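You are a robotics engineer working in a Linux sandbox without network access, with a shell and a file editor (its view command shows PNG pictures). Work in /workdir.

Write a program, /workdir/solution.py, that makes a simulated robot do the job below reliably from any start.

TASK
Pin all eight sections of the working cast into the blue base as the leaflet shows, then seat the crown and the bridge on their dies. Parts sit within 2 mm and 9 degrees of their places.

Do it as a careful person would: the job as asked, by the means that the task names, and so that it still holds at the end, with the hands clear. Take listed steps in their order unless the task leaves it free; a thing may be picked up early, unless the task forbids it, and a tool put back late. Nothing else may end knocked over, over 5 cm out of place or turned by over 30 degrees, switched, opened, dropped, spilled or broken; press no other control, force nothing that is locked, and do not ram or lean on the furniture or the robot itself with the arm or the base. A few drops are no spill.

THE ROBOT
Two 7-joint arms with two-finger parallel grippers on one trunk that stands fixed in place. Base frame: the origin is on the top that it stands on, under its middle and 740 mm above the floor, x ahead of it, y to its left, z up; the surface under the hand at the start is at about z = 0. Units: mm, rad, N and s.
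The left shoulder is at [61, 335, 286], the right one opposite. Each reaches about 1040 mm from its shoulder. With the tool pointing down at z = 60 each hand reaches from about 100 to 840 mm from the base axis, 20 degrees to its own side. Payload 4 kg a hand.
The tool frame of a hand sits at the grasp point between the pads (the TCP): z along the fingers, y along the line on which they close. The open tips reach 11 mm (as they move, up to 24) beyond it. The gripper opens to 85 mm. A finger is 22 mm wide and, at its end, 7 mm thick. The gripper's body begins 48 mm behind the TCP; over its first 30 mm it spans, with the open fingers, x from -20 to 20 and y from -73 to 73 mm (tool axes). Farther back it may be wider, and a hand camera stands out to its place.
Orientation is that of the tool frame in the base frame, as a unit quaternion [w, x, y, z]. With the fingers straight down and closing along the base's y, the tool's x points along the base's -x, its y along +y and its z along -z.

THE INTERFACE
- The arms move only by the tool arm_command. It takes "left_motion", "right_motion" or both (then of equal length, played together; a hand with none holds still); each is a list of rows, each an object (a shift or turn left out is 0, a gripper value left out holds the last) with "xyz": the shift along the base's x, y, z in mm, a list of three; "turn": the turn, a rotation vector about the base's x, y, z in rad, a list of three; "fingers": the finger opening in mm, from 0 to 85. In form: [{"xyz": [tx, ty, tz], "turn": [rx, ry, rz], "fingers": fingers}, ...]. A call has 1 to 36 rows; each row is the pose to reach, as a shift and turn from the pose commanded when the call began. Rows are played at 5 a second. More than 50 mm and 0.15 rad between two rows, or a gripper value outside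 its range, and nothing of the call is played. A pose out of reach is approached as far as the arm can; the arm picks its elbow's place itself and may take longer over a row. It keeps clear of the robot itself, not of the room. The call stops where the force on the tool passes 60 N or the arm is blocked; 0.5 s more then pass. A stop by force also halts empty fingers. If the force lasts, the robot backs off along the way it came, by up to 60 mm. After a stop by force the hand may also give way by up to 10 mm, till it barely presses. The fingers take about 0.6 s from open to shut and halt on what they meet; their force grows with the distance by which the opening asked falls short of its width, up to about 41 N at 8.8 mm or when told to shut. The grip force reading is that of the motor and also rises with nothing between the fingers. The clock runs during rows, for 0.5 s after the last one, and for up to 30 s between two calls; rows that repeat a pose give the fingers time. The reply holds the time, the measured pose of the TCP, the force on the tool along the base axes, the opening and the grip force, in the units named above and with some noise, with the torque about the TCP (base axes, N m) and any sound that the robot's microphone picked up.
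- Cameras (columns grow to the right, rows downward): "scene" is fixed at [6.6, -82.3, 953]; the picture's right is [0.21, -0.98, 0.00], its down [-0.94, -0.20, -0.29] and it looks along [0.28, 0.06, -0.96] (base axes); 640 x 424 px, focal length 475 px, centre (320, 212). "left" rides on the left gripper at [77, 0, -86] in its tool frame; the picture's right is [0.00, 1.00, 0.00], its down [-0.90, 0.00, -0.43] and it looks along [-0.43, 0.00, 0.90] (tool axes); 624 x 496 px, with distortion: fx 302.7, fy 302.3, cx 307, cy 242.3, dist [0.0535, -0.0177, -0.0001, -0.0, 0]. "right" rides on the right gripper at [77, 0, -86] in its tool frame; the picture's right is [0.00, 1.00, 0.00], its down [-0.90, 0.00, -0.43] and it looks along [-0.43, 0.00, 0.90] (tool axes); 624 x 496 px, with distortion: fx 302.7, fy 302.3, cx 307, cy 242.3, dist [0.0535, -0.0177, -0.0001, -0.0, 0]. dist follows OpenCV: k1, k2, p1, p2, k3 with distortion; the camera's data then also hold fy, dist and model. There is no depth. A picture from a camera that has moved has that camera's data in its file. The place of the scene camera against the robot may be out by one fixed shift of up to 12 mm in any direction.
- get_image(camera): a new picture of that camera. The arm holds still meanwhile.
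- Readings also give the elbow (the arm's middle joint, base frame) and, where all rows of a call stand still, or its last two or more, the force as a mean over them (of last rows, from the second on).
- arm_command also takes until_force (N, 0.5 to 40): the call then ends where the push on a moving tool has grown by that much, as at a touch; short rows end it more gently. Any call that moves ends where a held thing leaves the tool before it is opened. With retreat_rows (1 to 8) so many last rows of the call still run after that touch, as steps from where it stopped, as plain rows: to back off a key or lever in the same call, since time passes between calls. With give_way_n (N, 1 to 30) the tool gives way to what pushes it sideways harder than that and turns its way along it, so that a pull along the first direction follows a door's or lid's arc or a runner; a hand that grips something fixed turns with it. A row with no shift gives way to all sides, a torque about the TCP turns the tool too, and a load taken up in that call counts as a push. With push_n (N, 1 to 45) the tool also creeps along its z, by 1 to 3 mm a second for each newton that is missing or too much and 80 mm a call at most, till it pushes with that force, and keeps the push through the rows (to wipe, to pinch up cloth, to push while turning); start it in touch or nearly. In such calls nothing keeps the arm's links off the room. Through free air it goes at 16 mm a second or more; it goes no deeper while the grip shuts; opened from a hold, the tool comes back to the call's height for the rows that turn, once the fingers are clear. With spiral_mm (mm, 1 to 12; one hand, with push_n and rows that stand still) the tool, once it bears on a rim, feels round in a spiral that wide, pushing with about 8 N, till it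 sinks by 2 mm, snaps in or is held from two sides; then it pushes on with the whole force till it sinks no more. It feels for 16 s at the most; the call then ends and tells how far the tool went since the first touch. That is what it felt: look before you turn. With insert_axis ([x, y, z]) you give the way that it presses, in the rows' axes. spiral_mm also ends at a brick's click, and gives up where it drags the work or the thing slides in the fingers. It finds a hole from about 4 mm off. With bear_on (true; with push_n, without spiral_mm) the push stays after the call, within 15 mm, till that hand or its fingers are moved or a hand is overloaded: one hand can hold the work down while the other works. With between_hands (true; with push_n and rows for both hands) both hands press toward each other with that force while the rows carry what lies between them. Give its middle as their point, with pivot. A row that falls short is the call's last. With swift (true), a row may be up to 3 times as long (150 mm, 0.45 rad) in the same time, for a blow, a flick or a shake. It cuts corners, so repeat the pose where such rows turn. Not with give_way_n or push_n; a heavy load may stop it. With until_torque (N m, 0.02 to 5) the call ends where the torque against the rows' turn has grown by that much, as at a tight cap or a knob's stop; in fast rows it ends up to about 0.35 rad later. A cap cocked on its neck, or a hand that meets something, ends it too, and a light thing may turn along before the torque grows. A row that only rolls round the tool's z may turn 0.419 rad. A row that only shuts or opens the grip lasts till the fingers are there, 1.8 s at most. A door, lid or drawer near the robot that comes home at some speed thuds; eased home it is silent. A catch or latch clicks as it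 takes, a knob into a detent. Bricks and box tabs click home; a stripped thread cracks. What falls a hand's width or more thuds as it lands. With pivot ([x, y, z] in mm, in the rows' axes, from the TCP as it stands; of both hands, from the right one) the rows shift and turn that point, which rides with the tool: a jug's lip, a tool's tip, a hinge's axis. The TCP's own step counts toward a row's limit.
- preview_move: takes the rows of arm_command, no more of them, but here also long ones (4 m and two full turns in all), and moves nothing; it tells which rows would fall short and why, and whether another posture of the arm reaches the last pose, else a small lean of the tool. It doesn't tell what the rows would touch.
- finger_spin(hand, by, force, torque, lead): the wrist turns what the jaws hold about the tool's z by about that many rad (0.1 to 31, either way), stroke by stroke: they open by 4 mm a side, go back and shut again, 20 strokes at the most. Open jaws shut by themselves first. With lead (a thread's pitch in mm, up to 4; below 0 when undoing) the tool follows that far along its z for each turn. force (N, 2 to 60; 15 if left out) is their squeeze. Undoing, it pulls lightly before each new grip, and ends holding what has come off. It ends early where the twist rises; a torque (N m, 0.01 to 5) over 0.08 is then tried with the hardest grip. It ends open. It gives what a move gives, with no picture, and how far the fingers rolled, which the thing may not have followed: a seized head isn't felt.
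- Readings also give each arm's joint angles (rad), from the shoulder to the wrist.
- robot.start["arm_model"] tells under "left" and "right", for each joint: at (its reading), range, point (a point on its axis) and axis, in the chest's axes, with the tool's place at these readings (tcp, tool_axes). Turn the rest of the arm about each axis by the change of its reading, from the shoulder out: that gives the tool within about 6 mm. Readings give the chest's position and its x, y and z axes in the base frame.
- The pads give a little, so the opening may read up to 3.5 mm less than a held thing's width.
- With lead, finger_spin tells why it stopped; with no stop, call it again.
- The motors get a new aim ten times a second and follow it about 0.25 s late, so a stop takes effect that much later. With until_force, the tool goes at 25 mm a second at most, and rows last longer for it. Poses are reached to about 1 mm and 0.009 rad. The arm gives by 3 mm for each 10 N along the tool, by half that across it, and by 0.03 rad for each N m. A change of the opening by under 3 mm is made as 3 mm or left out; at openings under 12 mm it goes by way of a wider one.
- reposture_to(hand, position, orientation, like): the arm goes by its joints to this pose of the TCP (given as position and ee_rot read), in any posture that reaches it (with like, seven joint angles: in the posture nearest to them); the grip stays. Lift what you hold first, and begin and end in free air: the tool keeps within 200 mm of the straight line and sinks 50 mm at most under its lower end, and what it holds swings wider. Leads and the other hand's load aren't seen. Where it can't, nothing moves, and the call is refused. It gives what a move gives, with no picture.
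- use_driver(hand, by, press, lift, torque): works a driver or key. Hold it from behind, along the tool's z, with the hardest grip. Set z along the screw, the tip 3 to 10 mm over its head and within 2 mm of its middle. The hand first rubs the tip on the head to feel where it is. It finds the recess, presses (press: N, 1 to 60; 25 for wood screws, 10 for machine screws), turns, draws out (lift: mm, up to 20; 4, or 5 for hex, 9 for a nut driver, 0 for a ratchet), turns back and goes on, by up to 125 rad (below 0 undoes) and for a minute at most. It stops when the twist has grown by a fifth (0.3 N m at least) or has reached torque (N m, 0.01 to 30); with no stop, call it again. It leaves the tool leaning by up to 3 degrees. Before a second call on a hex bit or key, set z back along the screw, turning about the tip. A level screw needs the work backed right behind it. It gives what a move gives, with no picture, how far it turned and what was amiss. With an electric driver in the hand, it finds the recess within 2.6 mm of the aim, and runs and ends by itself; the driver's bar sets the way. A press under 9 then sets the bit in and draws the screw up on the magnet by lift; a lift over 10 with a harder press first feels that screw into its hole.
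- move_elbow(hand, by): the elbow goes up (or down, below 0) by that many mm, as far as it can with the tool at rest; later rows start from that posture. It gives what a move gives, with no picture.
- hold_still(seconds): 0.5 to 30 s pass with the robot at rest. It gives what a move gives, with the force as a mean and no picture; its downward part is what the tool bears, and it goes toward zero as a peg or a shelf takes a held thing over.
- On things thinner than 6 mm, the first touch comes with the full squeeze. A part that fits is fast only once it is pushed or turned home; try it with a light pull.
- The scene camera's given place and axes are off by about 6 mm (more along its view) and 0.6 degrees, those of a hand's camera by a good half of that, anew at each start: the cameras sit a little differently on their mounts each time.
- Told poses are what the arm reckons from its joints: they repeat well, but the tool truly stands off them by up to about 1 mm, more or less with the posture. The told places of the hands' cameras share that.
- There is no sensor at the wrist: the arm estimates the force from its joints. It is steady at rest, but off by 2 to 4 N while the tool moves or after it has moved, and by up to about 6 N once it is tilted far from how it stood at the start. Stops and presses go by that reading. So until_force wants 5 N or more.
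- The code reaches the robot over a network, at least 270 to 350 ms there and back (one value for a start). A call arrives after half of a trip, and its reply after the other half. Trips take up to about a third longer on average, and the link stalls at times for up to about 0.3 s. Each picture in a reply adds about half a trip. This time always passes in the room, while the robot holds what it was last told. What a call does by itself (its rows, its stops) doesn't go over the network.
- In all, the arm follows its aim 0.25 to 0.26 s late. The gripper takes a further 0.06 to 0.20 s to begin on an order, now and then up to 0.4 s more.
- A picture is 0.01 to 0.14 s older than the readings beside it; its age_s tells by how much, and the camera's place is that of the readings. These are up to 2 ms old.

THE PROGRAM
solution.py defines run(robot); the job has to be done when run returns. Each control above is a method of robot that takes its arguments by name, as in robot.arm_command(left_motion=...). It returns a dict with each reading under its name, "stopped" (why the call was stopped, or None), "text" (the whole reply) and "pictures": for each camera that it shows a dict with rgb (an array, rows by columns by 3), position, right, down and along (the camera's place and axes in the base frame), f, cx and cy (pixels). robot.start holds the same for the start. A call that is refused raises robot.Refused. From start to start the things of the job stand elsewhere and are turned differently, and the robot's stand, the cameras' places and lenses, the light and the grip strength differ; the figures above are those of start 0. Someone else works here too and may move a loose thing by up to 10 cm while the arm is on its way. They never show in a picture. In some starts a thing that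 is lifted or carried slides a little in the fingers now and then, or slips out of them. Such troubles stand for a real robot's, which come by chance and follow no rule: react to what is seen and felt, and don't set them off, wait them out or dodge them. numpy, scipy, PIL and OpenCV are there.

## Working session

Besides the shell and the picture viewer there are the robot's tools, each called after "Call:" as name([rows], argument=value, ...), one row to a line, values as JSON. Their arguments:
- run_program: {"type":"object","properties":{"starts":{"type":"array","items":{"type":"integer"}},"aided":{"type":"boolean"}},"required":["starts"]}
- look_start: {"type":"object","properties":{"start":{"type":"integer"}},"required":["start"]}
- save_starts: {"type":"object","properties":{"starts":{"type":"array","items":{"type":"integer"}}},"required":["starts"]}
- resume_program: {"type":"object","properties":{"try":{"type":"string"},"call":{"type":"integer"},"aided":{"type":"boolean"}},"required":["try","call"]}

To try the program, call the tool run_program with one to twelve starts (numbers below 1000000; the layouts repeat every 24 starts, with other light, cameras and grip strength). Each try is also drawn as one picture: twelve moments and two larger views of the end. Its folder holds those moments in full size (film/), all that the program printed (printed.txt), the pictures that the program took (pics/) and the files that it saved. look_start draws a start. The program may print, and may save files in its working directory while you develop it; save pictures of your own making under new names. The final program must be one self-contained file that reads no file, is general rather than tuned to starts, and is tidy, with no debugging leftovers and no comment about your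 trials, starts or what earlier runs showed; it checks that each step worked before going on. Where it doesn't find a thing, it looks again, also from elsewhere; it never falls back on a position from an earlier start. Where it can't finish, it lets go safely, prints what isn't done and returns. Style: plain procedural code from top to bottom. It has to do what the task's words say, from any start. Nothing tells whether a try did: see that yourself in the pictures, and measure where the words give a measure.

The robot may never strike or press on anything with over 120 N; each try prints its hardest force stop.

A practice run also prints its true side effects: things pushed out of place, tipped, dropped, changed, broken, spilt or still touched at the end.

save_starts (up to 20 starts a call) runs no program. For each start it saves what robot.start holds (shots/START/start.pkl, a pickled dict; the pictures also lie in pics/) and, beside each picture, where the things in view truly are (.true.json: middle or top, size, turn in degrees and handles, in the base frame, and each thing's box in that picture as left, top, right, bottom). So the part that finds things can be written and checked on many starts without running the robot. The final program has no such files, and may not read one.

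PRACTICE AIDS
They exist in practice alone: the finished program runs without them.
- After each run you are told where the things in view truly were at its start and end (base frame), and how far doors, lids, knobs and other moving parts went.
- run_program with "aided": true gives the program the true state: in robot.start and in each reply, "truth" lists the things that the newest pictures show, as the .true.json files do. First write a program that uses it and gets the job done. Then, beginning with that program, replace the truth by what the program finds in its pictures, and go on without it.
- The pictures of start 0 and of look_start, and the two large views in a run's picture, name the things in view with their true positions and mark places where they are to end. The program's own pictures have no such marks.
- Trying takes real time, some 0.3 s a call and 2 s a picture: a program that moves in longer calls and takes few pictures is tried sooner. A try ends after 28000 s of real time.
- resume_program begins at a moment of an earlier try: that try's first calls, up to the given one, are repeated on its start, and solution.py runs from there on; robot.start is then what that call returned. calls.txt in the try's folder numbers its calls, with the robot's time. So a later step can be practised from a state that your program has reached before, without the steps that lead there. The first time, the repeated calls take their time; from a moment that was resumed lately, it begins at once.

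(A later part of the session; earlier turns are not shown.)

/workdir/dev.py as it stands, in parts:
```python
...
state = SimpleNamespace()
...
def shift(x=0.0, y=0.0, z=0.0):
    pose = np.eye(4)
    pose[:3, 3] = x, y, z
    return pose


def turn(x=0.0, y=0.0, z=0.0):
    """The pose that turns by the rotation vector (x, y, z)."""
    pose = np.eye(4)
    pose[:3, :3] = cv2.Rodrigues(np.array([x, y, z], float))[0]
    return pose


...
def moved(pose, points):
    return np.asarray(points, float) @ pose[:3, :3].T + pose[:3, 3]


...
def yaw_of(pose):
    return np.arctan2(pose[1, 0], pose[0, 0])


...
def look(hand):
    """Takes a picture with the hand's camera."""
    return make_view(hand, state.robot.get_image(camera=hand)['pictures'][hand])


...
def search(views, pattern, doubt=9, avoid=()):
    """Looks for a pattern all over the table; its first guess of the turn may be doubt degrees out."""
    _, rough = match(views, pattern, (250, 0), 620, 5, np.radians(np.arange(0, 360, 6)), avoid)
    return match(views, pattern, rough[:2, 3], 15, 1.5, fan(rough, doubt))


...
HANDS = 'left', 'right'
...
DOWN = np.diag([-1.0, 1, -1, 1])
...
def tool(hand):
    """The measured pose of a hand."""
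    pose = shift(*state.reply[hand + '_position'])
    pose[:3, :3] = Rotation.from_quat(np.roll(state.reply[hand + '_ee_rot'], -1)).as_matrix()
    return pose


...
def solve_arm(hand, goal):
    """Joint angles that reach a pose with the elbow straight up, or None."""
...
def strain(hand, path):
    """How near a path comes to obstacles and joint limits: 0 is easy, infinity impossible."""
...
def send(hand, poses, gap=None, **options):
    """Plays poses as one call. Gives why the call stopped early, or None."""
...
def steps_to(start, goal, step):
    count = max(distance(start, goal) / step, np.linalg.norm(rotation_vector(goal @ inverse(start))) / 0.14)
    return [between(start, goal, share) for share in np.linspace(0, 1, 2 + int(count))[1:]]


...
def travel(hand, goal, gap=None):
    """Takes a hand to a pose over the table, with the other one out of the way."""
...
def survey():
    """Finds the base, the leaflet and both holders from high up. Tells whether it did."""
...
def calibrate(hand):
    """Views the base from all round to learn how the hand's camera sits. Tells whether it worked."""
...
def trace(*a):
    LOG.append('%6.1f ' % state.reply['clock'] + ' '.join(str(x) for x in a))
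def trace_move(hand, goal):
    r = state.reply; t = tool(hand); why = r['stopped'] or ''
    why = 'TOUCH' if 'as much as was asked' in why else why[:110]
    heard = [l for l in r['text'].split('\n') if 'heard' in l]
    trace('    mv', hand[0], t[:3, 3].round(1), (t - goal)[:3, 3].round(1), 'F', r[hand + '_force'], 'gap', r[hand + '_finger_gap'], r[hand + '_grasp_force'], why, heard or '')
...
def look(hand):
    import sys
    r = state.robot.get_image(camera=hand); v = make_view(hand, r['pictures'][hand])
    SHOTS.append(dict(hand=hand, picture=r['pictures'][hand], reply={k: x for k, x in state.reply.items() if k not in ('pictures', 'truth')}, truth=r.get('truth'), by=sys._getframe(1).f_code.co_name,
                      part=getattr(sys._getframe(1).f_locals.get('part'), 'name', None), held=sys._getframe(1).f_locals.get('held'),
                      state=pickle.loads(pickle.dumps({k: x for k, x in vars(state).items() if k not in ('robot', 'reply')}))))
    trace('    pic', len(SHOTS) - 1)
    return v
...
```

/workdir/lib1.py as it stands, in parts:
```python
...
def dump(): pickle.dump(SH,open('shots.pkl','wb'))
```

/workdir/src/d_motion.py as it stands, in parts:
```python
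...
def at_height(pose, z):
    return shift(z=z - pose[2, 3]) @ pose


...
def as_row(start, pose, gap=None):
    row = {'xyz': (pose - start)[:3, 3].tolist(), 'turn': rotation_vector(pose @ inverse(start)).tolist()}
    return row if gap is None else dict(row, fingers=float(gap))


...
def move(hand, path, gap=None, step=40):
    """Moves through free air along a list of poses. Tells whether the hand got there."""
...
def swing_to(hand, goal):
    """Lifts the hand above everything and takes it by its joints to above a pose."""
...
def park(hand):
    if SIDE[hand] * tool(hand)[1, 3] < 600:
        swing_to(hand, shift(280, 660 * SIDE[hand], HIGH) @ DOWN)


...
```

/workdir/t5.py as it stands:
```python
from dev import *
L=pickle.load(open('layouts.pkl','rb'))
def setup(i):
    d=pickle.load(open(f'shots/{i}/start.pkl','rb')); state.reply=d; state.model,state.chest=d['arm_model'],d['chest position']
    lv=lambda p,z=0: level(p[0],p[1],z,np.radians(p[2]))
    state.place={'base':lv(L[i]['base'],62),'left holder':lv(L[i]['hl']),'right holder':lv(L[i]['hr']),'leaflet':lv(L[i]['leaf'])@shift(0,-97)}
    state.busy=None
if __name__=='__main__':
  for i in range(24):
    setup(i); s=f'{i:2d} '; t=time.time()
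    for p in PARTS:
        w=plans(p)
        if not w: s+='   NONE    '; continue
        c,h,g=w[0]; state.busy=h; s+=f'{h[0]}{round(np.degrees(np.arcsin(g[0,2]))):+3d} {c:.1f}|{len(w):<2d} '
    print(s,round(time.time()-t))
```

```bash
cd /workdir && mkdir -p exp && cat > build.py <<'E'
import sys,glob
dev='final' not in sys.argv
s=''.join(open(f).read() for f in sorted(glob.glob('/workdir/src/*.py')) if dev or 'z_dev' not in f)
if not dev: s=''.join(l for l in s.splitlines(True) if not l.strip().startswith(('trace(','trace_move(')))
if dev: open('/workdir/dev.py','w').write(s)
for a in sys.argv[1:]:
    if a.endswith('.py'): s+='\n'+open(a).read()
open('/workdir/solution.py','w').write(s)
E
cat > exp/views.py <<'E'
def begin(robot):
    state.robot, state.reply = robot, robot.start
    state.model, state.chest = robot.start['arm_model'], robot.start['chest position']
    state.aim = {hand: tool(hand) for hand in HANDS}
    state.base = {}
    state.camera_fix, state.taken, state.seated, state.busy = {}, set(), set(), None
    survey()
def view_pose(target, yaw, tilt, z):
    R = turn(z=yaw) @ DOWN @ turn(y=tilt)
    pose = shift(0, 0, z) @ R
    cam = moved(pose, (77, 0, -86)); axis = R[:3, :3] @ (-0.33, 0, 0.94)
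    hit = cam + axis * (target[2] - cam[2]) / axis[2]
    return shift(target[0] - hit[0], target[1] - hit[1], 0) @ pose
def _run(robot):
    begin(robot)
    for hand, name in ('right', 'left holder'), ('left', 'right holder'), ('right', 'right holder'):
        if hand not in state.camera_fix: calibrate(hand)
        c = state.place[name][:3, 3] + (0, 0, 28)
        for tilt, z in (-0.75, 80), (-0.35, 75), (0.25, 75):
            poses = []
            for yaw in np.radians(np.arange(0, 360, 30)) + yaw_of(state.place[name]):
                for up in 0, 25, 50:
                    p = view_pose(c, yaw, tilt, z + up)
                    tips = moved(p, [(0, 50, 0), (0, -50, 0), (0, 65, -45), (0, -65, -45)])
                    near = ((np.linalg.norm(tips[:, :2] - state.place['base'][:2, 3], axis=1) < 80) & (tips[:, 2] < 95)).any()
                    if strain(hand, [p]) < 1.2 and not near:
                        poses.append(p); break
            poses.sort(key=lambda p: solve_arm(hand, p)[6])
            if tilt > 0 or name == 'right holder': poses = poses[(hand == 'left')::2]
            for p in poses:
                if travel(hand, p, gap=85):
                    look(hand); SHOTS[-1]['tag'] = name
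    # settle errors
    hand = 'right'
    p0 = shift(250, -150, 200) @ DOWN
    travel(hand, p0, gap=20)
    rng = np.random.default_rng(0)
    trace('SETTLE')
    def go(p, n=1, **o):
        send(hand, steps_to(state.aim[hand], p, 2.0) + [p] * (n - 1), **o)
    for k in range(3):
        send(hand, [shift(z=-20) @ p0]); send(hand, [shift(z=-20) @ p0] * 3)
        for z in range(22, 40, 4): go(shift(z=-z) @ p0)
        for dx in (0.3, 0.6, 0.9, 0.6, 0.3, 0, -0.3): go(shift(dx, 0, -38) @ p0)
        for z in range(42, 56, 4): go(shift(z=-z) @ p0, until_force=8)
        send(hand, [shift(20 * rng.normal(), 20 * rng.normal(), 0) @ p0]); trace('--')
E
python build.py exp/views.py && python - <<'E'
exec(open('/workdir/solution.py').read())
for t in (-0.75,-0.35,.25):
    p=view_pose((0,0,28),0,t,80); print(t,p[:3,3].round(),moved(p,(77,0,-86)).round())
E
```

```text
-0.75 [-4.  0. 80.] [-119.    0.   90.]
-0.35 [14.  0. 80.] [-87.   0. 134.]
0.25 [40.  0. 80.] [-14.   0. 182.]
```

```bash
cd /workdir && sed -i 's/(-0.75, 80), (-0.35, 75), (0.25, 75)/(-0.75, 66), (-0.35, 66), (0.25, 66)/' exp/views.py && python build.py exp/views.py
```

```text
(no output)
```

Call:
run_program(starts=[0], aided=true)

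```text
start 0: the program crashed; ended at 485 s after 224 calls; force stops 0; side effects: none; picture: runs/016_start0/film.png
truly, at the start (base frame, mm): green-tipped die middle [195.0, 184.0, 23.0], turned -97.0 degrees; incisor section middle [186.0, 132.0, 26.0], turned -97.0 degrees; single molar section middle [183.0, 80.0, 24.0], turned -97.0 degrees; blue-tipped die middle [240.0, 156.0, 23.0], turned -97.0 degrees; zirconia bridge middle [246.0, -199.0, 32.0], turned -80.0 degrees; toothless section middle [254.0, -249.0, 20.0], turned -80.0 degrees; three-tooth section middle [263.0, -300.0, 26.0], turned -80.0 degrees; red-tipped die middle [296.0, -211.0, 23.0], turned -80.0 degrees; two-molar section middle [306.0, -270.0, 24.0], turned -80.0 degrees; leaflet middle [489.0, -43.0, 133.0], turned -87.0 degrees; die holder middle [278.0, -245.0, 17.0], turned -80.0 degrees; die holder middle [213.0, 129.0, 17.0], turned -97.0 degrees; die hardener bottle middle [562.0, -440.0, 55.0], turned -96.0 degrees
truly, at the end (base frame, mm): green-tipped die middle [195.0, 184.0, 23.0], turned -97.0 degrees; incisor section middle [186.0, 132.0, 26.0], turned -97.0 degrees; single molar section middle [183.0, 80.0, 24.0], turned -97.0 degrees; blue-tipped die middle [240.0, 156.0, 23.0], turned -97.0 degrees; zirconia bridge middle [246.0, -199.0, 32.0], turned -80.0 degrees; toothless section middle [254.0, -249.0, 20.0], turned -80.0 degrees; three-tooth section middle [263.0, -300.0, 26.0], turned -80.0 degrees; red-tipped die middle [296.0, -211.0, 23.0], turned -80.0 degrees; two-molar section middle [306.0, -270.0, 24.0], turned -80.0 degrees; die holder middle [278.0, -245.0, 17.0], turned -80.0 degrees; leaflet middle [489.0, -43.0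, 133.0], turned -87.0 degrees; die holder middle [213.0, 129.0, 17.0], turned -97.0 degrees; die hardener bottle middle [562.0, -440.0, 55.0], turned -96.0 degrees
Traceback (most recent call last):
  File "solution.py", line 867, in run
    _run(robot)
    ~~~~^^^^^^^
  File "solution.py", line 918, in _run
    send(hand, [shift(20 * rng.normal(), 20 * rng.normal(), 0) @ p0]); trace('--')
    ~~~~^^^^^^^^^^^^^^^^^^^^^^^^^^^^^^^^^^^^^^^^^^^^^^^^^^^^^^^^^^^^^
  File "solution.py", line 588, in send
    state.reply = state.robot.arm_command(**{hand + '_motion': rows}, **options)
                  ~~~~~~~~~~~~~~~~~~~~~~~^^^^^^^^^^^^^^^^^^^^^^^^^^^^^^^^^^^^^^^
Refused: row 1 steps farther than a row can; nothing moved
```

```bash
cd /workdir && sed -n '/SETTLE/,$p' runs/016_start0/log.txt | cut -c1-80; grep -c pic runs/016_start0/log.txt; grep 'calib\|refus\|short' runs/016_start0/log.txt | cut -c1-170;  python - <<'E'
import pickle,cv2,numpy as np
S=[s for s in pickle.load(open('runs/016_start0/shots.pkl','rb')) if 'tag' in s]
print(len(S),[s['tag'][0]+s['hand'][0] for s in S])
t=[cv2.resize(s['picture']['rgb'][60:400,60:560][::-1,::-1],None,fx=.4,fy=.4,interpolation=cv2.INTER_AREA) for s in S]
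for i,x in enumerate(t): cv2.putText(x,str(i),(3,16),0,.55,(255,0,0),2)
while len(t)%7: t.append(t[0]*0)
cv2.imwrite('v/a.png',np.vstack([np.hstack(t[i:i+7]) for i in range(0,len(t),7)])[:,:,::-1])
E
```

```text
 460.9 SETTLE
 461.9     mv r [ 249.8 -150.   179. ] [-0.2  0.  -1. ] F [-1.0, 0.9, -1.2] gap 
 463.4     mv r [ 250.1 -149.9  179.6] [ 0.1  0.1 -0.4] F [-1.1, 0.9, -1.4] gap 
 464.7     mv r [ 250.1 -150.   177.1] [ 0.1  0.  -0.9] F [-1.1, 1.0, -1.3] gap 
 466.2     mv r [ 249.9 -150.   174. ] [-0.1  0.   0. ] F [-1.3, 0.9, -1.3] gap 
 467.7     mv r [ 250.3 -149.8  169.9] [ 0.3  0.2 -0.1] F [-1.6, 0.5, -1.5] gap 
 469.2     mv r [ 250.  -149.9  165.9] [ 0.   0.1 -0.1] F [-1.3, 0.9, -1.6] gap 
 470.7     mv r [ 250.5 -149.9  162. ] [0.5 0.1 0. ] F [-2.1, 1.3, -1.8] gap 19.
 471.8     mv r [ 250.5 -149.8  162.2] [0.2 0.2 0.2] F [-2.2, 1.3, -1.8] gap 19.
 472.8     mv r [ 250.5 -149.8  162.1] [-0.1  0.2  0.1] F [-2.1, 1.3, -1.8] gap 
 473.9     mv r [ 250.5 -149.8  162.1] [-0.4  0.2  0.1] F [-2.1, 1.3, -1.7] gap 
 474.9     mv r [ 250.5 -149.8  162.1] [-0.1  0.2  0.1] F [-2.1, 1.3, -1.7] gap 
 476.1     mv r [ 250.5 -149.8  162.1] [0.2 0.2 0.1] F [-2.0, 1.3, -1.8] gap 19.
 477.2     mv r [ 250.5 -149.8  162.1] [0.5 0.2 0.1] F [-2.1, 1.3, -1.7] gap 19.
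 478.3     mv r [ 249.2 -150.2  162.1] [-0.5 -0.2  0.1] F [-1.8, 1.0, -1.6] gap 
 479.8     mv r [ 249.6 -149.7  158. ] [-0.4  0.3  0. ] F [-1.8, 1.0, -1.7] gap 
 481.3     mv r [ 250.2 -150.4  154. ] [ 0.2 -0.4  0. ] F [-0.7, 1.3, -2.1] gap 
 482.8     mv r [ 250.1 -150.1  150.2] [ 0.1 -0.1  0.2] F [-0.3, 0.3, -2.8] gap 
 484.2     mv r [ 249.8 -150.3  145.9] [-0.2 -0.3 -0.1] F [-0.5, 0.3, -2.3] gap 
 484.2 cpu 10
52
  34.6 preview right hand would fall short: row 7, 8 (row 7: joint 6, 7 at its end (1 is at the shoulder); short by 2.0 mm and 0.454 rad; another posture of the arm reach
  71.2 calibration right (array([-0.67, -2.15,  1.23, -0.  , -0.  , -0.  ]), array([253.39, -99.9 ,  62.  ]), np.float64(-89.80331739339469), np.float64(0.057763764437964
  71.2 preview right hand would fall short: row 8, 9, 10, 11 (row 8: joint 6, 7 at its end (1 is at the shoulder); short by 6.0 mm and 1.257 rad; another posture of the a
 152.0 preview right hand would fall short: row 7 (row 7: the arm would meet the other arm; short by 3.0 mm and 3.979 rad; another posture of the arm reaches the last pos
 211.9 preview right hand would fall short: row 6, 7, 8, 9 (row 6: joint 7 at its end (1 is at the shoulder); short by 1.0 mm and 1.833 rad; another posture of the arm re
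 215.7 refused right [215.79 170.77 380.  ] it found no way there; nothing moved
 215.7 preview right hand would fall short: row 7, 8, 9, 10 (row 7: joint 7 at its end (1 is at the shoulder); short by 2.0 mm and 1.379 rad; another posture of the arm r
 294.7 calibration left (array([ 1.21,  0.52,  2.07,  0.  , -0.  , -0.  ]), array([ 254.12, -100.19,   62.01]), np.float64(-90.0855034509675), np.float64(0.06550003387567
 298.4 preview left hand would fall short: row 7, 8, 9 (row 7: joint 6, 7 at its end (1 is at the shoulder); short by 3.0 mm and 1.204 rad; another posture of the arm rea
 377.6 preview left hand would fall short: row 7, 8, 9, 10 (row 7: joint 7 at its end (1 is at the shoulder); short by 2.0 mm and 1.676 rad; another posture of the arm re
 381.4 preview left hand would fall short: row 8, 9 (row 8: joint 7 at its end (1 is at the shoulder); short by 3.0 mm and 1.414 rad; another posture of the arm reaches t
 412.4 refused right [ 261.8  -226.29  380.  ] it found no way there; nothing moved
 414.2 refused right [ 254.24 -247.62  380.  ] it found no way there; nothing moved
 415.7 refused right [ 259.29 -258.2   380.  ] it found no way there; nothing moved
 417.1 refused right [ 268.94 -264.84  380.  ] it found no way there; nothing moved
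 418.7 refused right [ 275.51 -238.18  380.  ] it found no way there; nothing moved
 420.1 refused right [ 252.05 -234.84  380.  ] it found no way there; nothing moved
 421.6 refused right [ 256.77 -260.35  380.  ] it found no way there; nothing moved
 423.1 refused right [ 281.23 -269.01  380.  ] it found no way there; nothing moved
 425.1 refused right [ 307.67 -216.87  380.  ] it found no way there; nothing moved
 426.6 refused right [ 269.03 -203.19  380.  ] it found no way there; nothing moved
 428.0 refused right [ 283.97 -283.81  380.  ] it found no way there; nothing moved
 429.5 refused right [ 315.15 -257.19  380.  ] it found no way there; nothing moved
38 ['lr', 'lr', 'lr', 'lr', 'lr', 'lr', 'lr', 'lr', 'lr', 'lr', 'lr', 'lr', 'lr', 'lr', 'lr', 'lr', 'lr', 'lr', 'lr', 'lr', 'lr', 'lr', 'lr', 'lr', 'lr', 'lr', 'rl', 'rl', 'rl', 'rl', 'rl', 'rl', 'rl', 'rl', 'rl', 'rl', 'rl', 'rl']
```

View /workdir/v/a.png

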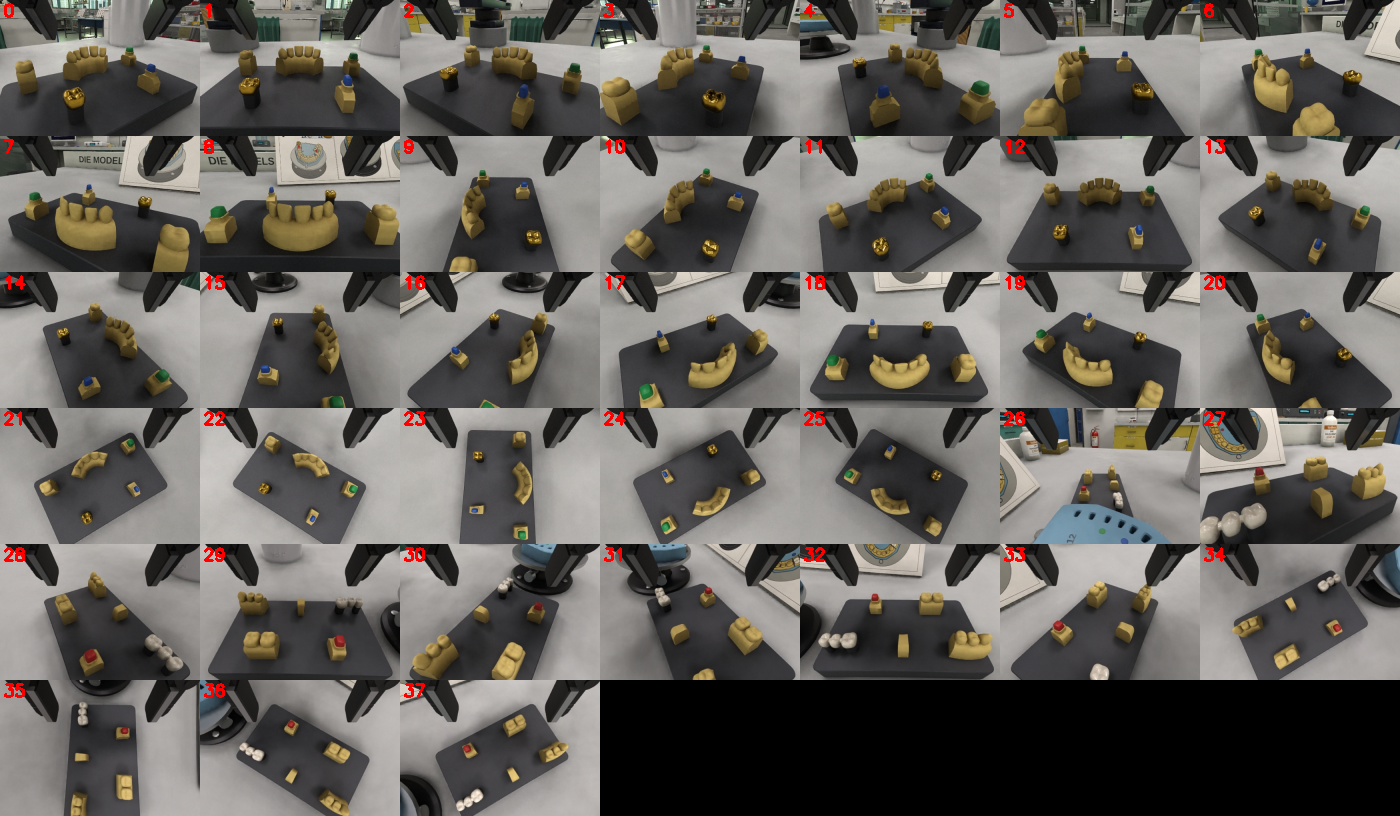

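```bash
cd /workdir && awk '$1>383 && $1<445' runs/016_start0/log.txt | grep -v pic | cut -c1-130 | grep -v 'refused' ; awk '$1>205 && $1<222' runs/016_start0/log.txt | cut -c1-130; python - <<'E'
import pickle,numpy as np
S=pickle.load(open('runs/016_start0/shots.pkl','rb'))
for s in S[::3]: print(s['reply']['clock'],s['hand'],s['reply']['left_joint angles'],s['reply']['right_joint angles'])
E
```

```text
 392.8     mv l [ 238.  -229.7  379.7] [ 0.1  0.1 -0.3] F [0.4, 1.0, -0.4] gap 85.3 0.0  
 395.4     mv l [ 237.8 -229.8   65.8] [-0.1  0.  -0.2] F [1.5, 0.2, 0.0] gap 85.3 0.1  
 395.4 preview ok
 400.0     mv l [ 269.  -203.4   66.3] [-0.  -0.2  0.3] F [1.0, 0.5, 0.3] gap 85.3 0.1  
 400.0 preview ok
 404.8     mv l [ 307.3 -216.3   66. ] [-0.4  0.6  0. ] F [0.3, 0.8, 0.3] gap 85.3 0.1  
 404.8 preview ok
 409.6     mv l [ 315.2 -257.5   65.8] [ 0.1 -0.3 -0.2] F [1.1, -0.4, 0.6] gap 85.3 0.0  
 412.4     mv l [ 315.5 -257.7  232.1] [   0.3   -0.4 -147.9] F [2.2, -0.5, -0.2] gap 85.3 0.2  
 414.2     mv l [ 315.8 -258.   241.7] [   0.3   -0.3 -138.3] F [1.5, -1.1, -0.5] gap 85.3 0.0  
 415.7     mv l [ 315.9 -259.   251. ] [   0.1   -1.  -129. ] F [1.2, -0.1, -0.1] gap 85.3 0.1  
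 417.1     mv l [ 315.6 -258.9  260.3] [  -0.3    0.1 -119.7] F [1.0, 0.2, -0.6] gap 85.3 0.1  
 418.7     mv l [ 315.3 -259.6  268.8] [  -0.3   -0.7 -111.2] F [0.3, 0.8, -0.5] gap 85.3 0.0  
 420.1     mv l [ 315.8 -260.   278.7] [   0.5   -0.4 -101.3] F [1.5, -0.4, 0.8] gap 85.3 0.0  
 421.6     mv l [ 314.7 -260.3  287.9] [ -1.1  -0.3 -92.1] F [1.7, -0.5, -0.4] gap 85.3 0.2  
 423.1     mv l [ 313.9 -260.1  296.3] [ -0.8   0.2 -83.7] F [1.3, -1.2, -0.4] gap 85.3 0.1  
 425.1     mv l [ 314.4 -259.9  304. ] [  0.5   0.2 -76. ] F [1.2, -0.2, 1.1] gap 85.3 0.0  
 426.6     mv l [ 313.2 -260.1  311.7] [ -1.2  -0.2 -68.3] F [0.7, -0.3, 0.7] gap 85.3 0.0  
 428.0     mv l [ 313.3 -259.8  321.2] [  0.1   0.3 -58.8] F [1.7, -0.1, 0.0] gap 85.3 0.0  
 429.5     mv l [ 313.  -259.3  329. ] [ -0.3   0.5 -51. ] F [1.0, -0.4, 0.0] gap 85.3 0.1  
 431.0     mv l [ 312.4 -259.1  336.7] [ -0.6   0.2 -43.3] F [1.0, -0.4, -0.4] gap 85.3 0.1  
 444.7     mv l [280.  660.4 380.4] [0.  0.4 0.4] F [0.9, -1.2, 1.1] gap 85.3 0.0  
 208.3     mv r [234.8 140.5  65.8] [-0.4 -0.1 -0.2] F [-1.9, 1.7, -1.1] gap 85.3 0.0  
 208.3     pic 28
 208.3 preview ok
 211.9     mv r [226.7 150.6  66.1] [-0.  -0.4  0.1] F [-0.7, 0.5, -1.0] gap 85.3 0.0  
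 211.9     pic 29
 211.9 preview right hand would fall short: row 6, 7, 8, 9 (row 6: joint 7 at its end (1 is at the shoulder); short by 1.0 mm and 
 215.7     mv r [226.3 150.9 380.3] [-0.4  0.   0.3] F [-0.8, 0.3, -1.0] gap 85.3 0.1  
 215.7 refused right [215.79 170.77 380.  ] it found no way there; nothing moved
 215.7 preview right hand would fall short: row 7, 8, 9, 10 (row 7: joint 7 at its end (1 is at the shoulder); short by 2.0 mm and
4.8 left [0.663, -0.154, -0.028, 1.637, -0.002, 1.658, 2.449] [2.063, -0.506, 1.269, 1.688, 0.482, 1.609, 2.327]
15.6 right [0.581, 0.049, 0.099, 1.504, -0.175, 1.895, 2.628] [0.63, 0.049, 0.148, 1.508, -0.175, 1.894, 2.625]
60.6 right [-0.906, 0.194, 0.105, 1.408, -0.023, 1.539, -2.133] [0.579, 0.286, -0.354, 2.208, 0.155, 0.672, -1.018]
89.6 right [-0.949, 0.194, 0.049, 1.407, -0.012, 1.539, -2.145] [0.785, 0.841, -0.105, 1.801, -0.962, 0.852, -0.705]
102.1 right [-0.949, 0.194, 0.049, 1.407, -0.012, 1.539, -2.143] [0.822, 0.749, -0.103, 2.131, -1.751, 0.597, -0.368]
139.6 right [-0.948, 0.194, 0.051, 1.407, -0.012, 1.539, -2.143] [1.227, 0.738, -0.283, 2.307, 2.421, 0.763, 0.321]
171.6 right [-0.948, 0.194, 0.051, 1.407, -0.012, 1.539, -2.143] [1.147, 0.628, -0.082, 1.981, -0.215, 0.199, -2.674]
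182.5 right [-0.948, 0.194, 0.051, 1.407, -0.012, 1.539, -2.143] [0.782, 0.852, -0.527, 1.607, 0.066, 0.866, -1.319]
193.4 right [-0.948, 0.194, 0.051, 1.407, -0.012, 1.539, -2.143] [0.901, 1.016, -0.759, 1.377, 0.63, 1.375, -0.291]
204.7 right [-0.948, 0.194, 0.052, 1.407, -0.012, 1.539, -2.143] [0.859, 0.979, -0.97, 1.723, 1.227, 1.244, 0.714]
232.3 right [-0.948, 0.194, 0.052, 1.407, -0.012, 1.539, -2.143] [1.482, 0.798, 0.035, 1.52, 0.237, 0.962, -2.234]
246.5 right [-0.946, 0.194, 0.052, 1.407, -0.012, 1.539, -2.143] [0.422, 0.962, -1.002, 1.759, 0.742, 0.817, 0.838]
279.2 left [1.143, 0.569, -0.003, 1.677, 0.003, 0.899, -2.719] [-0.946, 0.195, 0.054, 1.403, -0.012, 1.541, -2.14]
294.7 left [0.48, 0.969, -1.276, 1.651, 0.965, 1.281, 1.712] [-0.944, 0.195, 0.054, 1.403, -0.012, 1.541, -2.14]
354.1 left [1.079, 0.853, -0.066, 1.438, -0.337, 0.627, -2.093] [-0.944, 0.195, 0.056, 1.403, -0.012, 1.541, -2.14]
368.1 left [1.161, 1.168, -0.396, 0.775, 0.538, 1.569, 0.44] [-0.944, 0.195, 0.056, 1.403, -0.012, 1.541, -2.14]
395.4 left [1.391, 0.82, 0.031, 1.468, 0.283, 0.745, -1.229] [-0.942, 0.195, 0.058, 1.403, -0.014, 1.541, -2.138]
409.6 left [0.883, 1.311, -0.908, 0.599, 0.661, 1.588, 2.143] [-0.942, 0.195, 0.058, 1.403, -0.014, 1.541, -2.138]
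```

```bash
cd /workdir && sed -n '1,7p' exp/views.py > exp/begin.py && cat > exp/probe.py <<'E'
def _run(robot):
    begin(robot)
    rng = np.random.default_rng(int(abs(robot.start['left_position'][0]) * 10))
    out = []
    def probe(tag, hand, hover, sampler, n, tilts):
        for j7 in -2.2, -0.75, 0.75, 2.2:
            yaw = min(np.radians(np.arange(0, 360, 5)), key=lambda y: abs(solve_arm(hand, hover @ turn(z=y) @ DOWN)[6] - j7))
            if not swing_to(hand, hover @ turn(z=yaw) @ DOWN): continue
            if not move(hand, [at_height(hover, 200) @ turn(z=yaw) @ DOWN], gap=24): continue
            k = 0
            while k < n:
                x, y = sampler(); tilt = np.radians(rng.choice(tilts))
                p = shift(x, y, 44) @ turn(z=yaw + rng.uniform(-.8, .8)) @ DOWN @ shift(z=24) @ turn(y=tilt) @ shift(z=-24)
                j = solve_arm(hand, p)
                if j is None or j[3] > 2.8 or abs(j[6]) > 3: continue
                k += 1
                rows = [as_row(state.aim[hand], q, 24) for q in (shift(z=100) @ p, p)]
                out.append((tag, hand, p, robot.preview_move(**{hand + '_motion': rows})['text'], j, state.reply['left_joint angles'], state.reply['right_joint angles']))
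            pickle.dump(out, open('probe.pkl', 'wb'))
    def col(r0, r1):
        def f():
            r, a = rng.uniform(r0, r1), np.radians(rng.uniform(-50, 85)); return 60 + r * np.cos(a), -330 + r * np.sin(a)
        return f
    mast = lambda: (rng.uniform(40, 150), rng.uniform(-170, 120))
    if robot.start['left_position'][0] > 447 and robot.start['left_position'][0] < 448:
        park('right'); probe('nearpark', 'left', shift(230, -200, 380), col(85, 190), 70, [0, 0, 0, -10, 10, -20, 20, -30, 30])
        swing_to('right', shift(258, -875, 380) @ DOWN); look('right'); probe('farpark', 'left', shift(230, -200, 380), col(85, 190), 70, [0, 0, 0, -10, 10, -20, 20, -30, 30])
    else:
        park('right'); probe('mast', 'left', shift(230, 0, 380), mast, 70, [0, 0, 0, -10, 10, -20, 20, -30, 30])
        park('left'); probe('own', 'right', shift(330, -280, 380), col(90, 260), 40, [0, -10, 10, -20, 20, -30, 30, 40, -40])
        probe('mast', 'right', shift(230, -60, 380), mast, 30, [0, 0, 0, -10, 10, -20, 20, -30, 30])
E
python build.py exp/begin.py exp/probe.py
```

```text
(no output)
```

Call:
run_program(starts=[0,6], aided=true)

```text
start 0: the program ran to its end; ended at 351 s after 597 calls; force stops 0; side effects: none; picture: runs/017_start0/film.png
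truly, at the start (base frame, mm): green-tipped die middle [195.0, 184.0, 23.0], turned -97.0 degrees; incisor section middle [186.0, 132.0, 26.0], turned -97.0 degrees; single molar section middle [183.0, 80.0, 24.0], turned -97.0 degrees; blue-tipped die middle [240.0, 156.0, 23.0], turned -97.0 degrees; zirconia bridge middle [246.0, -199.0, 32.0], turned -80.0 degrees; toothless section middle [254.0, -249.0, 20.0], turned -80.0 degrees; three-tooth section middle [263.0, -300.0, 26.0], turned -80.0 degrees; red-tipped die middle [296.0, -211.0, 23.0], turned -80.0 degrees; two-molar section middle [306.0, -270.0, 24.0], turned -80.0 degrees; leaflet middle [489.0, -43.0, 133.0], turned -87.0 degrees; die holder middle [278.0, -245.0, 17.0], turned -80.0 degrees; die holder middle [213.0, 129.0, 17.0], turned -97.0 degrees; die hardener bottle middle [562.0, -440.0, 55.0], turned -96.0 degrees
truly, at the end (base frame, mm): green-tipped die middle [195.0, 184.0, 23.0], turned -97.0 degrees; incisor section middle [186.0, 132.0, 26.0], turned -97.0 degrees; single molar section middle [183.0, 80.0, 24.0], turned -97.0 degrees; blue-tipped die middle [240.0, 156.0, 23.0], turned -97.0 degrees; metal crown middle [233.0, 97.0, 32.0], turned -97.0 degrees; zirconia bridge middle [246.0, -199.0, 32.0], turned -80.0 degrees; toothless section middle [254.0, -249.0, 20.0], turned -80.0 degrees; three-tooth section middle [263.0, -300.0, 26.0], turned -80.0 degrees; red-tipped die middle [296.0, -211.0, 23.0], turned -80.0 degrees; two-molar section middle [306.0, -270.0, 24.0], turned -80.0 degrees; die holder middle [278.0, -245.0, 17.0], turned -80.0 degrees; leaflet middle [489.0, -43.0, 133.0], turned -87.0 degrees; die holder middle [213.0, 129.0, 17.0], turned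 -97.0 degrees; die hardener bottle middle [562.0, -440.0, 55.0], turned -96.0 degrees

start 6: the program ran to its end; ended at 358 s after 609 calls; force stops 0; side effects: none; picture: runs/017_start6/film.png
truly, at the start (base frame, mm): green-tipped die middle [199.0, 170.0, 23.0], turned -101.0 degrees; incisor section middle [186.0, 120.0, 26.0], turned -101.0 degrees; single molar section middle [179.0, 68.0, 24.0], turned -101.0 degrees; zirconia bridge middle [91.0, -121.0, 32.0], turned -89.0 degrees; three-tooth section middle [92.0, -224.0, 26.0], turned -89.0 degrees; red-tipped die middle [139.0, -141.0, 23.0], turned -89.0 degrees; two-molar section middle [140.0, -201.0, 24.0], turned -89.0 degrees; leaflet middle [461.0, -131.0, 133.0], turned -99.0 degrees; die hardener bottle middle [562.0, -440.0, 55.0], turned -96.0 degrees; die holder middle [213.0, 115.0, 17.0], turned -101.0 degrees; dowel pins box middle [542.0, -570.0, 25.0], turned -87.0 degrees
truly, at the end (base frame, mm): green-tipped die middle [199.0, 170.0, 23.0], turned -101.0 degrees; incisor section middle [186.0, 120.0, 26.0], turned -101.0 degrees; single molar section middle [179.0, 68.0, 24.0], turned -101.0 degrees; blue-tipped die middle [242.0, 140.0, 23.0], turned -101.0 degrees; metal crown middle [230.0, 81.0, 32.0], turned -101.0 degrees; zirconia bridge middle [91.0, -121.0, 32.0], turned -89.0 degrees; toothless section middle [92.0, -172.0, 20.0], turned -89.0 degrees; three-tooth section middle [92.0, -224.0, 26.0], turned -89.0 degrees; red-tipped die middle [139.0, -141.0, 23.0], turned -89.0 degrees; two-molar section middle [140.0, -201.0, 24.0], turned -89.0 degrees; die holder middle [116.0, -171.0, 17.0], turned -89.0 degrees; die holder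 middle [213.0, 115.0, 17.0], turned -101.0 degrees; leaflet middle [461.0, -131.0, 133.0], turned -99.0 degrees
```

```bash
cd /workdir && cat > t8.py <<'E'
from t5 import *
import re,collections
P=pickle.load(open('runs/017_start0/probe.pkl','rb'))+pickle.load(open('runs/017_start6/probe.pkl','rb'))
def kind(t):
    if 'fall short' not in t: return 'ok'
    m=re.search(r'\(row \d: (.*?); short by ([\d.]+) mm and ([\d.]+) rad; (.*)\)',t,re.S)
    why=m.group(1); why='joint' if 'joint' in why else why[-14:]
    return why+'|'+('other' if 'another posture' in m.group(4) else re.sub(r'[\d.]+','#',m.group(4))[:60])
if __name__=='__main__':
    for tag in sorted({(p[0],p[1]) for p in P}):
        print(tag,collections.Counter(kind(p[3]) for p in P if p[:2]==tag).most_common())
    import matplotlib; 
E
python t8.py
```

```text
('farpark', 'left') [('ok', 149), (' the other arm|no clear posture reaches the last pose from here; it does wi', 92), (' the other arm|no clear posture reaches the last pose from here', 23), (' the other arm|other', 10), ("e robot's body|no clear posture reaches the last pose from here; it does wi", 3), ('joint|other', 2), ("e robot's body|no clear posture reaches the last pose from here", 1)]
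('mast', 'left') [('ok', 211), ("e robot's body|no clear posture reaches the last pose from here; it does wi", 28), ("e robot's body|no clear posture reaches the last pose from here", 26), ('joint|no clear posture reaches the last pose from here; it does wi', 11), (' the other arm|no clear posture reaches the last pose from here; it does wi', 3), (' the other arm|other', 1)]
('mast', 'right') [('ok', 80), ('joint|no clear posture reaches the last pose from here; it does wi', 21), ("e robot's body|no clear posture reaches the last pose from here; it does wi", 10), ("e robot's body|no clear posture reaches the last pose from here", 5), ('joint|no clear posture reaches the last pose from here', 2), (' the other arm|no clear posture reaches the last pose from here; it does wi', 2)]
('nearpark', 'left') [('ok', 149), (' the other arm|no clear posture reaches the last pose from here; it does wi', 81), (' the other arm|no clear posture reaches the last pose from here', 31), (' the other arm|other', 13), ('joint|other', 2), ("e robot's body|no clear posture reaches the last pose from here; it does wi", 2), ("e robot's body|no clear posture reaches the last pose from here", 1), ('m is stretched|other', 1)]
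('own', 'right') [('ok', 82), ('joint|no clear posture reaches the last pose from here; it does wi', 74), ('joint|other', 3), ("e robot's body|no clear posture reaches the last pose from here; it does wi", 1)]Traceback (most recent call last):
  File "/workdir/t8.py", line 12, in <module>
    import matplotlib;
    ^^^^^^^^^^^^^^^^^
ModuleNotFoundError: No module named 'matplotlib'
```

```bash
cd /workdir && cat > t9.py <<'E'
from t8 import *
from scipy.optimize import minimize
D=[(p[0],p[1],p[2],kind(p[3])=='ok',kind(p[3]),p[4]) for p in P if not kind(p[3]).startswith(('joint','m is'))]
T=np.array([d[2] for d in D]); Y=np.array([1. if d[3] else -1 for d in D]); far=np.array([d[0]=='farpark' for d in D]); own=np.array([d[0]=='own' for d in D])
B0=np.array([(0,20,-25,17),(0,34,-62,24),(0,0,-100,42),(-45,0,-105,26),(82,0,-98,24),(62,0,-160,36),(0,0,-160,46),(0,0,-230,48),(0,0,-310,58)],float)
R0=np.array([0,40,-170,950,24, -70,35,107,15, 50,50,55,50.])
def model(x):
    B=B0+x[:B0.size].reshape(B0.shape)*(B0!=0); R=R0+x[B0.size:]
    B=np.vstack([B,B[:2]*(1,-1,1,1)])
    c=np.einsum('nij,bj->nbi',T[:,:3,:3],B[:,:3])+T[:,None,:3,3]
    def rod(a,b,r):
        a=np.array(a,float);v=np.array(b)-a; return np.linalg.norm(c-a-np.clip((c-a)@v/(v@v),0,1)[...,None]*v,axis=2)-r-B[:,3]
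    g=[rod((R[0],0,R[1]),(R[2],0,R[3]),R[4]),rod((R[5],0,R[7]),(R[6],0,R[7]),R[8]),rod((60,-330,0),(60,-330,150),R[9]),rod((60,-330,190),(60,-330,286),R[10])+own[:,None]*0,
       rod((60,-330,286),(105,-395,700),R[11])+far[:,None]*500+own[:,None]*500]
    return np.array(g),B,R
def loss(x):
    g=model(x)[0].min((0,2)); return np.logaddexp(0,-Y*g/1.5).sum()+(x**2).sum()/2/8**2
x=np.zeros(B0.size+len(R0)); print('before',np.mean(np.sign(model(x)[0].min((0,2)))!=Y),len(Y))
x=minimize(loss,x,method='L-BFGS-B').x
g,B,R=model(x); m=g.min((0,2)); print(B.round(),R.round()); print('after',np.mean(np.sign(m)!=Y))
for d,mm,y,gg in zip(D,m,Y,g.transpose(1,0,2)):
    if mm*y<-2: print(d[0],d[1],d[2][:3,3].round(),d[2][:3,2].round(2),d[2][:3,0].round(2),d[4][:24],round(mm),np.unravel_index(gg.argmin(),gg.shape)[0],np.unravel_index(gg.argmin(),gg.shape)[1])
O=[p for p in P if kind(p[3]).startswith(('joint','ok')) and p[1]=='right']
print(sorted((round(p[4][3],2),kind(p[3])[:2]) for p in O if 2.45<p[4][3]<2.62))
E
sed -i 's/^    import matplotlib; //' t8.py; python t9.py
```

```text
before 0.09063745019920319 1004
[[   0.   20.  -25.   17.]
 [   0.   32.  -36.   47.]
 [   0.    0.  -91.   44.]
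 [ -46.    0. -109.   21.]
 [  87.    0.  -95.   16.]
 [  52.    0. -156.   47.]
 [   0.    0. -154.   47.]
 [   0.    0. -231.   36.]
 [   0.    0. -328.   41.]
 [   0.  -20.  -25.   17.]
 [   0.  -32.  -36.   47.]] [  -3.   39. -181.  948.   23.  -70.   31.  114.   -1.   41.   64.   63.   50.]
after 0.030876494023904383
nearpark left [ 110. -188.   43.] [ 0.28  0.19 -0.94] [0.77 0.53 0.34] ok -5 4 8
nearpark left [  95. -236.   41.] [-0.5   0.   -0.87] [ 0.87 -0.   -0.5 ] ok -6 2 1
nearpark left [ 184. -235.   41.] [ 0.5  -0.01 -0.87] [ 0.87 -0.02  0.5 ] ok -2 3 6
nearpark left [ 103. -241.   41.] [ 0.29 -0.4  -0.87] [-0.51  0.7  -0.5 ] ok -2 2 10
farpark left [ 185. -313.   41.] [ 0.24 -0.44 -0.87] [ 0.42 -0.76  0.5 ] e robot's body|no clear  3 2 1
farpark left [  95. -210.   44.] [ 0.06 -0.16 -0.98] [ 0.31 -0.93  0.17] ok -5 3 5
farpark left [ 165. -384.   44.] [ 0.  0. -1.] [0.98 0.21 0.  ]  the other arm|other 7 3 6
farpark left [ 151. -273.   41.] [ 0.22 -0.45 -0.87] [-0.37  0.78 -0.5 ] ok -7 2 10
farpark left [ 172. -400.   43.] [-0.32 -0.13 -0.94] [-0.87 -0.35  0.34]  the other arm|other 24 3 5
farpark left [ 197. -331.   44.] [ 0.  0. -1.] [-0.6  0.8  0. ]  the other arm|other 2 3 5
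mast left [95. 62. 43.] [ 0.32  0.13 -0.94] [0.87 0.35 0.34] ok -7 0 8
mast left [ 118. -121.   41.] [-0.11  0.49 -0.87] [ 0.2  -0.84 -0.5 ]  the other arm|no clear  2 4 8
mast left [69. 37. 44.] [ 0.  0. -1.] [-0.23 -0.97  0.  ] ok -4 0 1
mast left [76. 33. 44.] [ 0.07  0.16 -0.98] [-0.39 -0.9  -0.17] ok -2 0 1
mast left [ 72. -45.  44.] [ 0.  0. -1.] [-0.99  0.13  0.  ] ok -4 0 4
mast right [ 60. -32.  43.] [-0.32  0.11 -0.94] [ 0.89 -0.31 -0.34] e robot's body|no clear  18 1 10
mast right [123. 128.  41.] [ 0.21 -0.45 -0.87] [-0.37  0.78 -0.5 ]  the other arm|no clear  92 0 10
mast right [50. 43. 43.] [-0.11 -0.32 -0.94] [ 0.3   0.89 -0.34] e robot's body|no clear  4 0 10
mast right [82. 94. 41.] [ 0.12 -0.48 -0.87] [-0.21  0.84 -0.5 ]  the other arm|no clear  48 0 10
[(np.float64(2.45), 'ok'), (np.float64(2.46), 'ok'), (np.float64(2.46), 'ok'), (np.float64(2.46), 'ok'), (np.float64(2.47), 'ok'), (np.float64(2.47), 'ok'), (np.float64(2.47), 'ok'), (np.float64(2.48), 'ok'), (np.float64(2.48), 'ok'), (np.float64(2.48), 'ok'), (np.float64(2.48), 'ok'), (np.float64(2.48), 'ok'), (np.float64(2.49), 'ok'), (np.float64(2.49), 'ok'), (np.float64(2.49), 'ok'), (np.float64(2.49), 'ok'), (np.float64(2.49), 'ok'), (np.float64(2.5), 'ok'), (np.float64(2.51), 'ok'), (np.float64(2.51), 'ok'), (np.float64(2.51), 'ok'), (np.float64(2.51), 'ok'), (np.float64(2.51), 'ok'), (np.float64(2.52), 'ok'), (np.float64(2.52), 'ok'), (np.float64(2.52), 'ok'), (np.float64(2.53), 'ok'), (np.float64(2.53), 'ok'), (np.float64(2.53), 'ok'), (np.float64(2.53), 'ok'), (np.float64(2.53), 'ok'), (np.float64(2.53), 'ok'), (np.float64(2.54), 'ok'), (np.float64(2.54), 'ok'), (np.float64(2.55), 'jo'), (np.float64(2.55), 'ok'), (np.float64(2.55), 'ok'), (np.float64(2.55), 'ok'), (np.float64(2.55), 'ok'), (np.float64(2.55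), 'ok'), (np.float64(2.56), 'jo'), (np.float64(2.56), 'jo'), (np.float64(2.56), 'ok'), (np.float64(2.56), 'ok'), (np.float64(2.57), 'jo'), (np.float64(2.57), 'jo'), (np.float64(2.57), 'jo'), (np.float64(2.57), 'jo'), (np.float64(2.58), 'jo'), (np.float64(2.58), 'jo'), (np.float64(2.58), 'jo'), (np.float64(2.58), 'jo'), (np.float64(2.58), 'jo'), (np.float64(2.59), 'jo'), (np.float64(2.59), 'jo'), (np.float64(2.59), 'jo'), (np.float64(2.59), 'jo'), (np.float64(2.6), 'jo'), (np.float64(2.6), 'jo'), (np.float64(2.6), 'jo'), (np.float64(2.61), 'jo'), (np.float64(2.61), 'jo'), (np.float64(2.61), 'jo'), (np.float64(2.62), 'jo'), (np.float64(2.62), 'jo'), (np.float64(2.62), 'jo')]
```

```bash
cd /workdir && python - <<'E'
import pickle,cv2,numpy as np
S=[s for s in pickle.load(open('runs/016_start0/shots.pkl','rb')) if 'tag' in s]
t=[cv2.resize(S[i]['picture']['rgb'][a:a+190,40:580][::-1,::-1],None,fx=2.6,fy=2.6,interpolation=cv2.INTER_CUBIC) for i,a in ((8,110),(1,100),(32,90))]
cv2.imwrite('v/a.png',np.vstack(t)[:,:,::-1])
E
```

```text
(no output)
```

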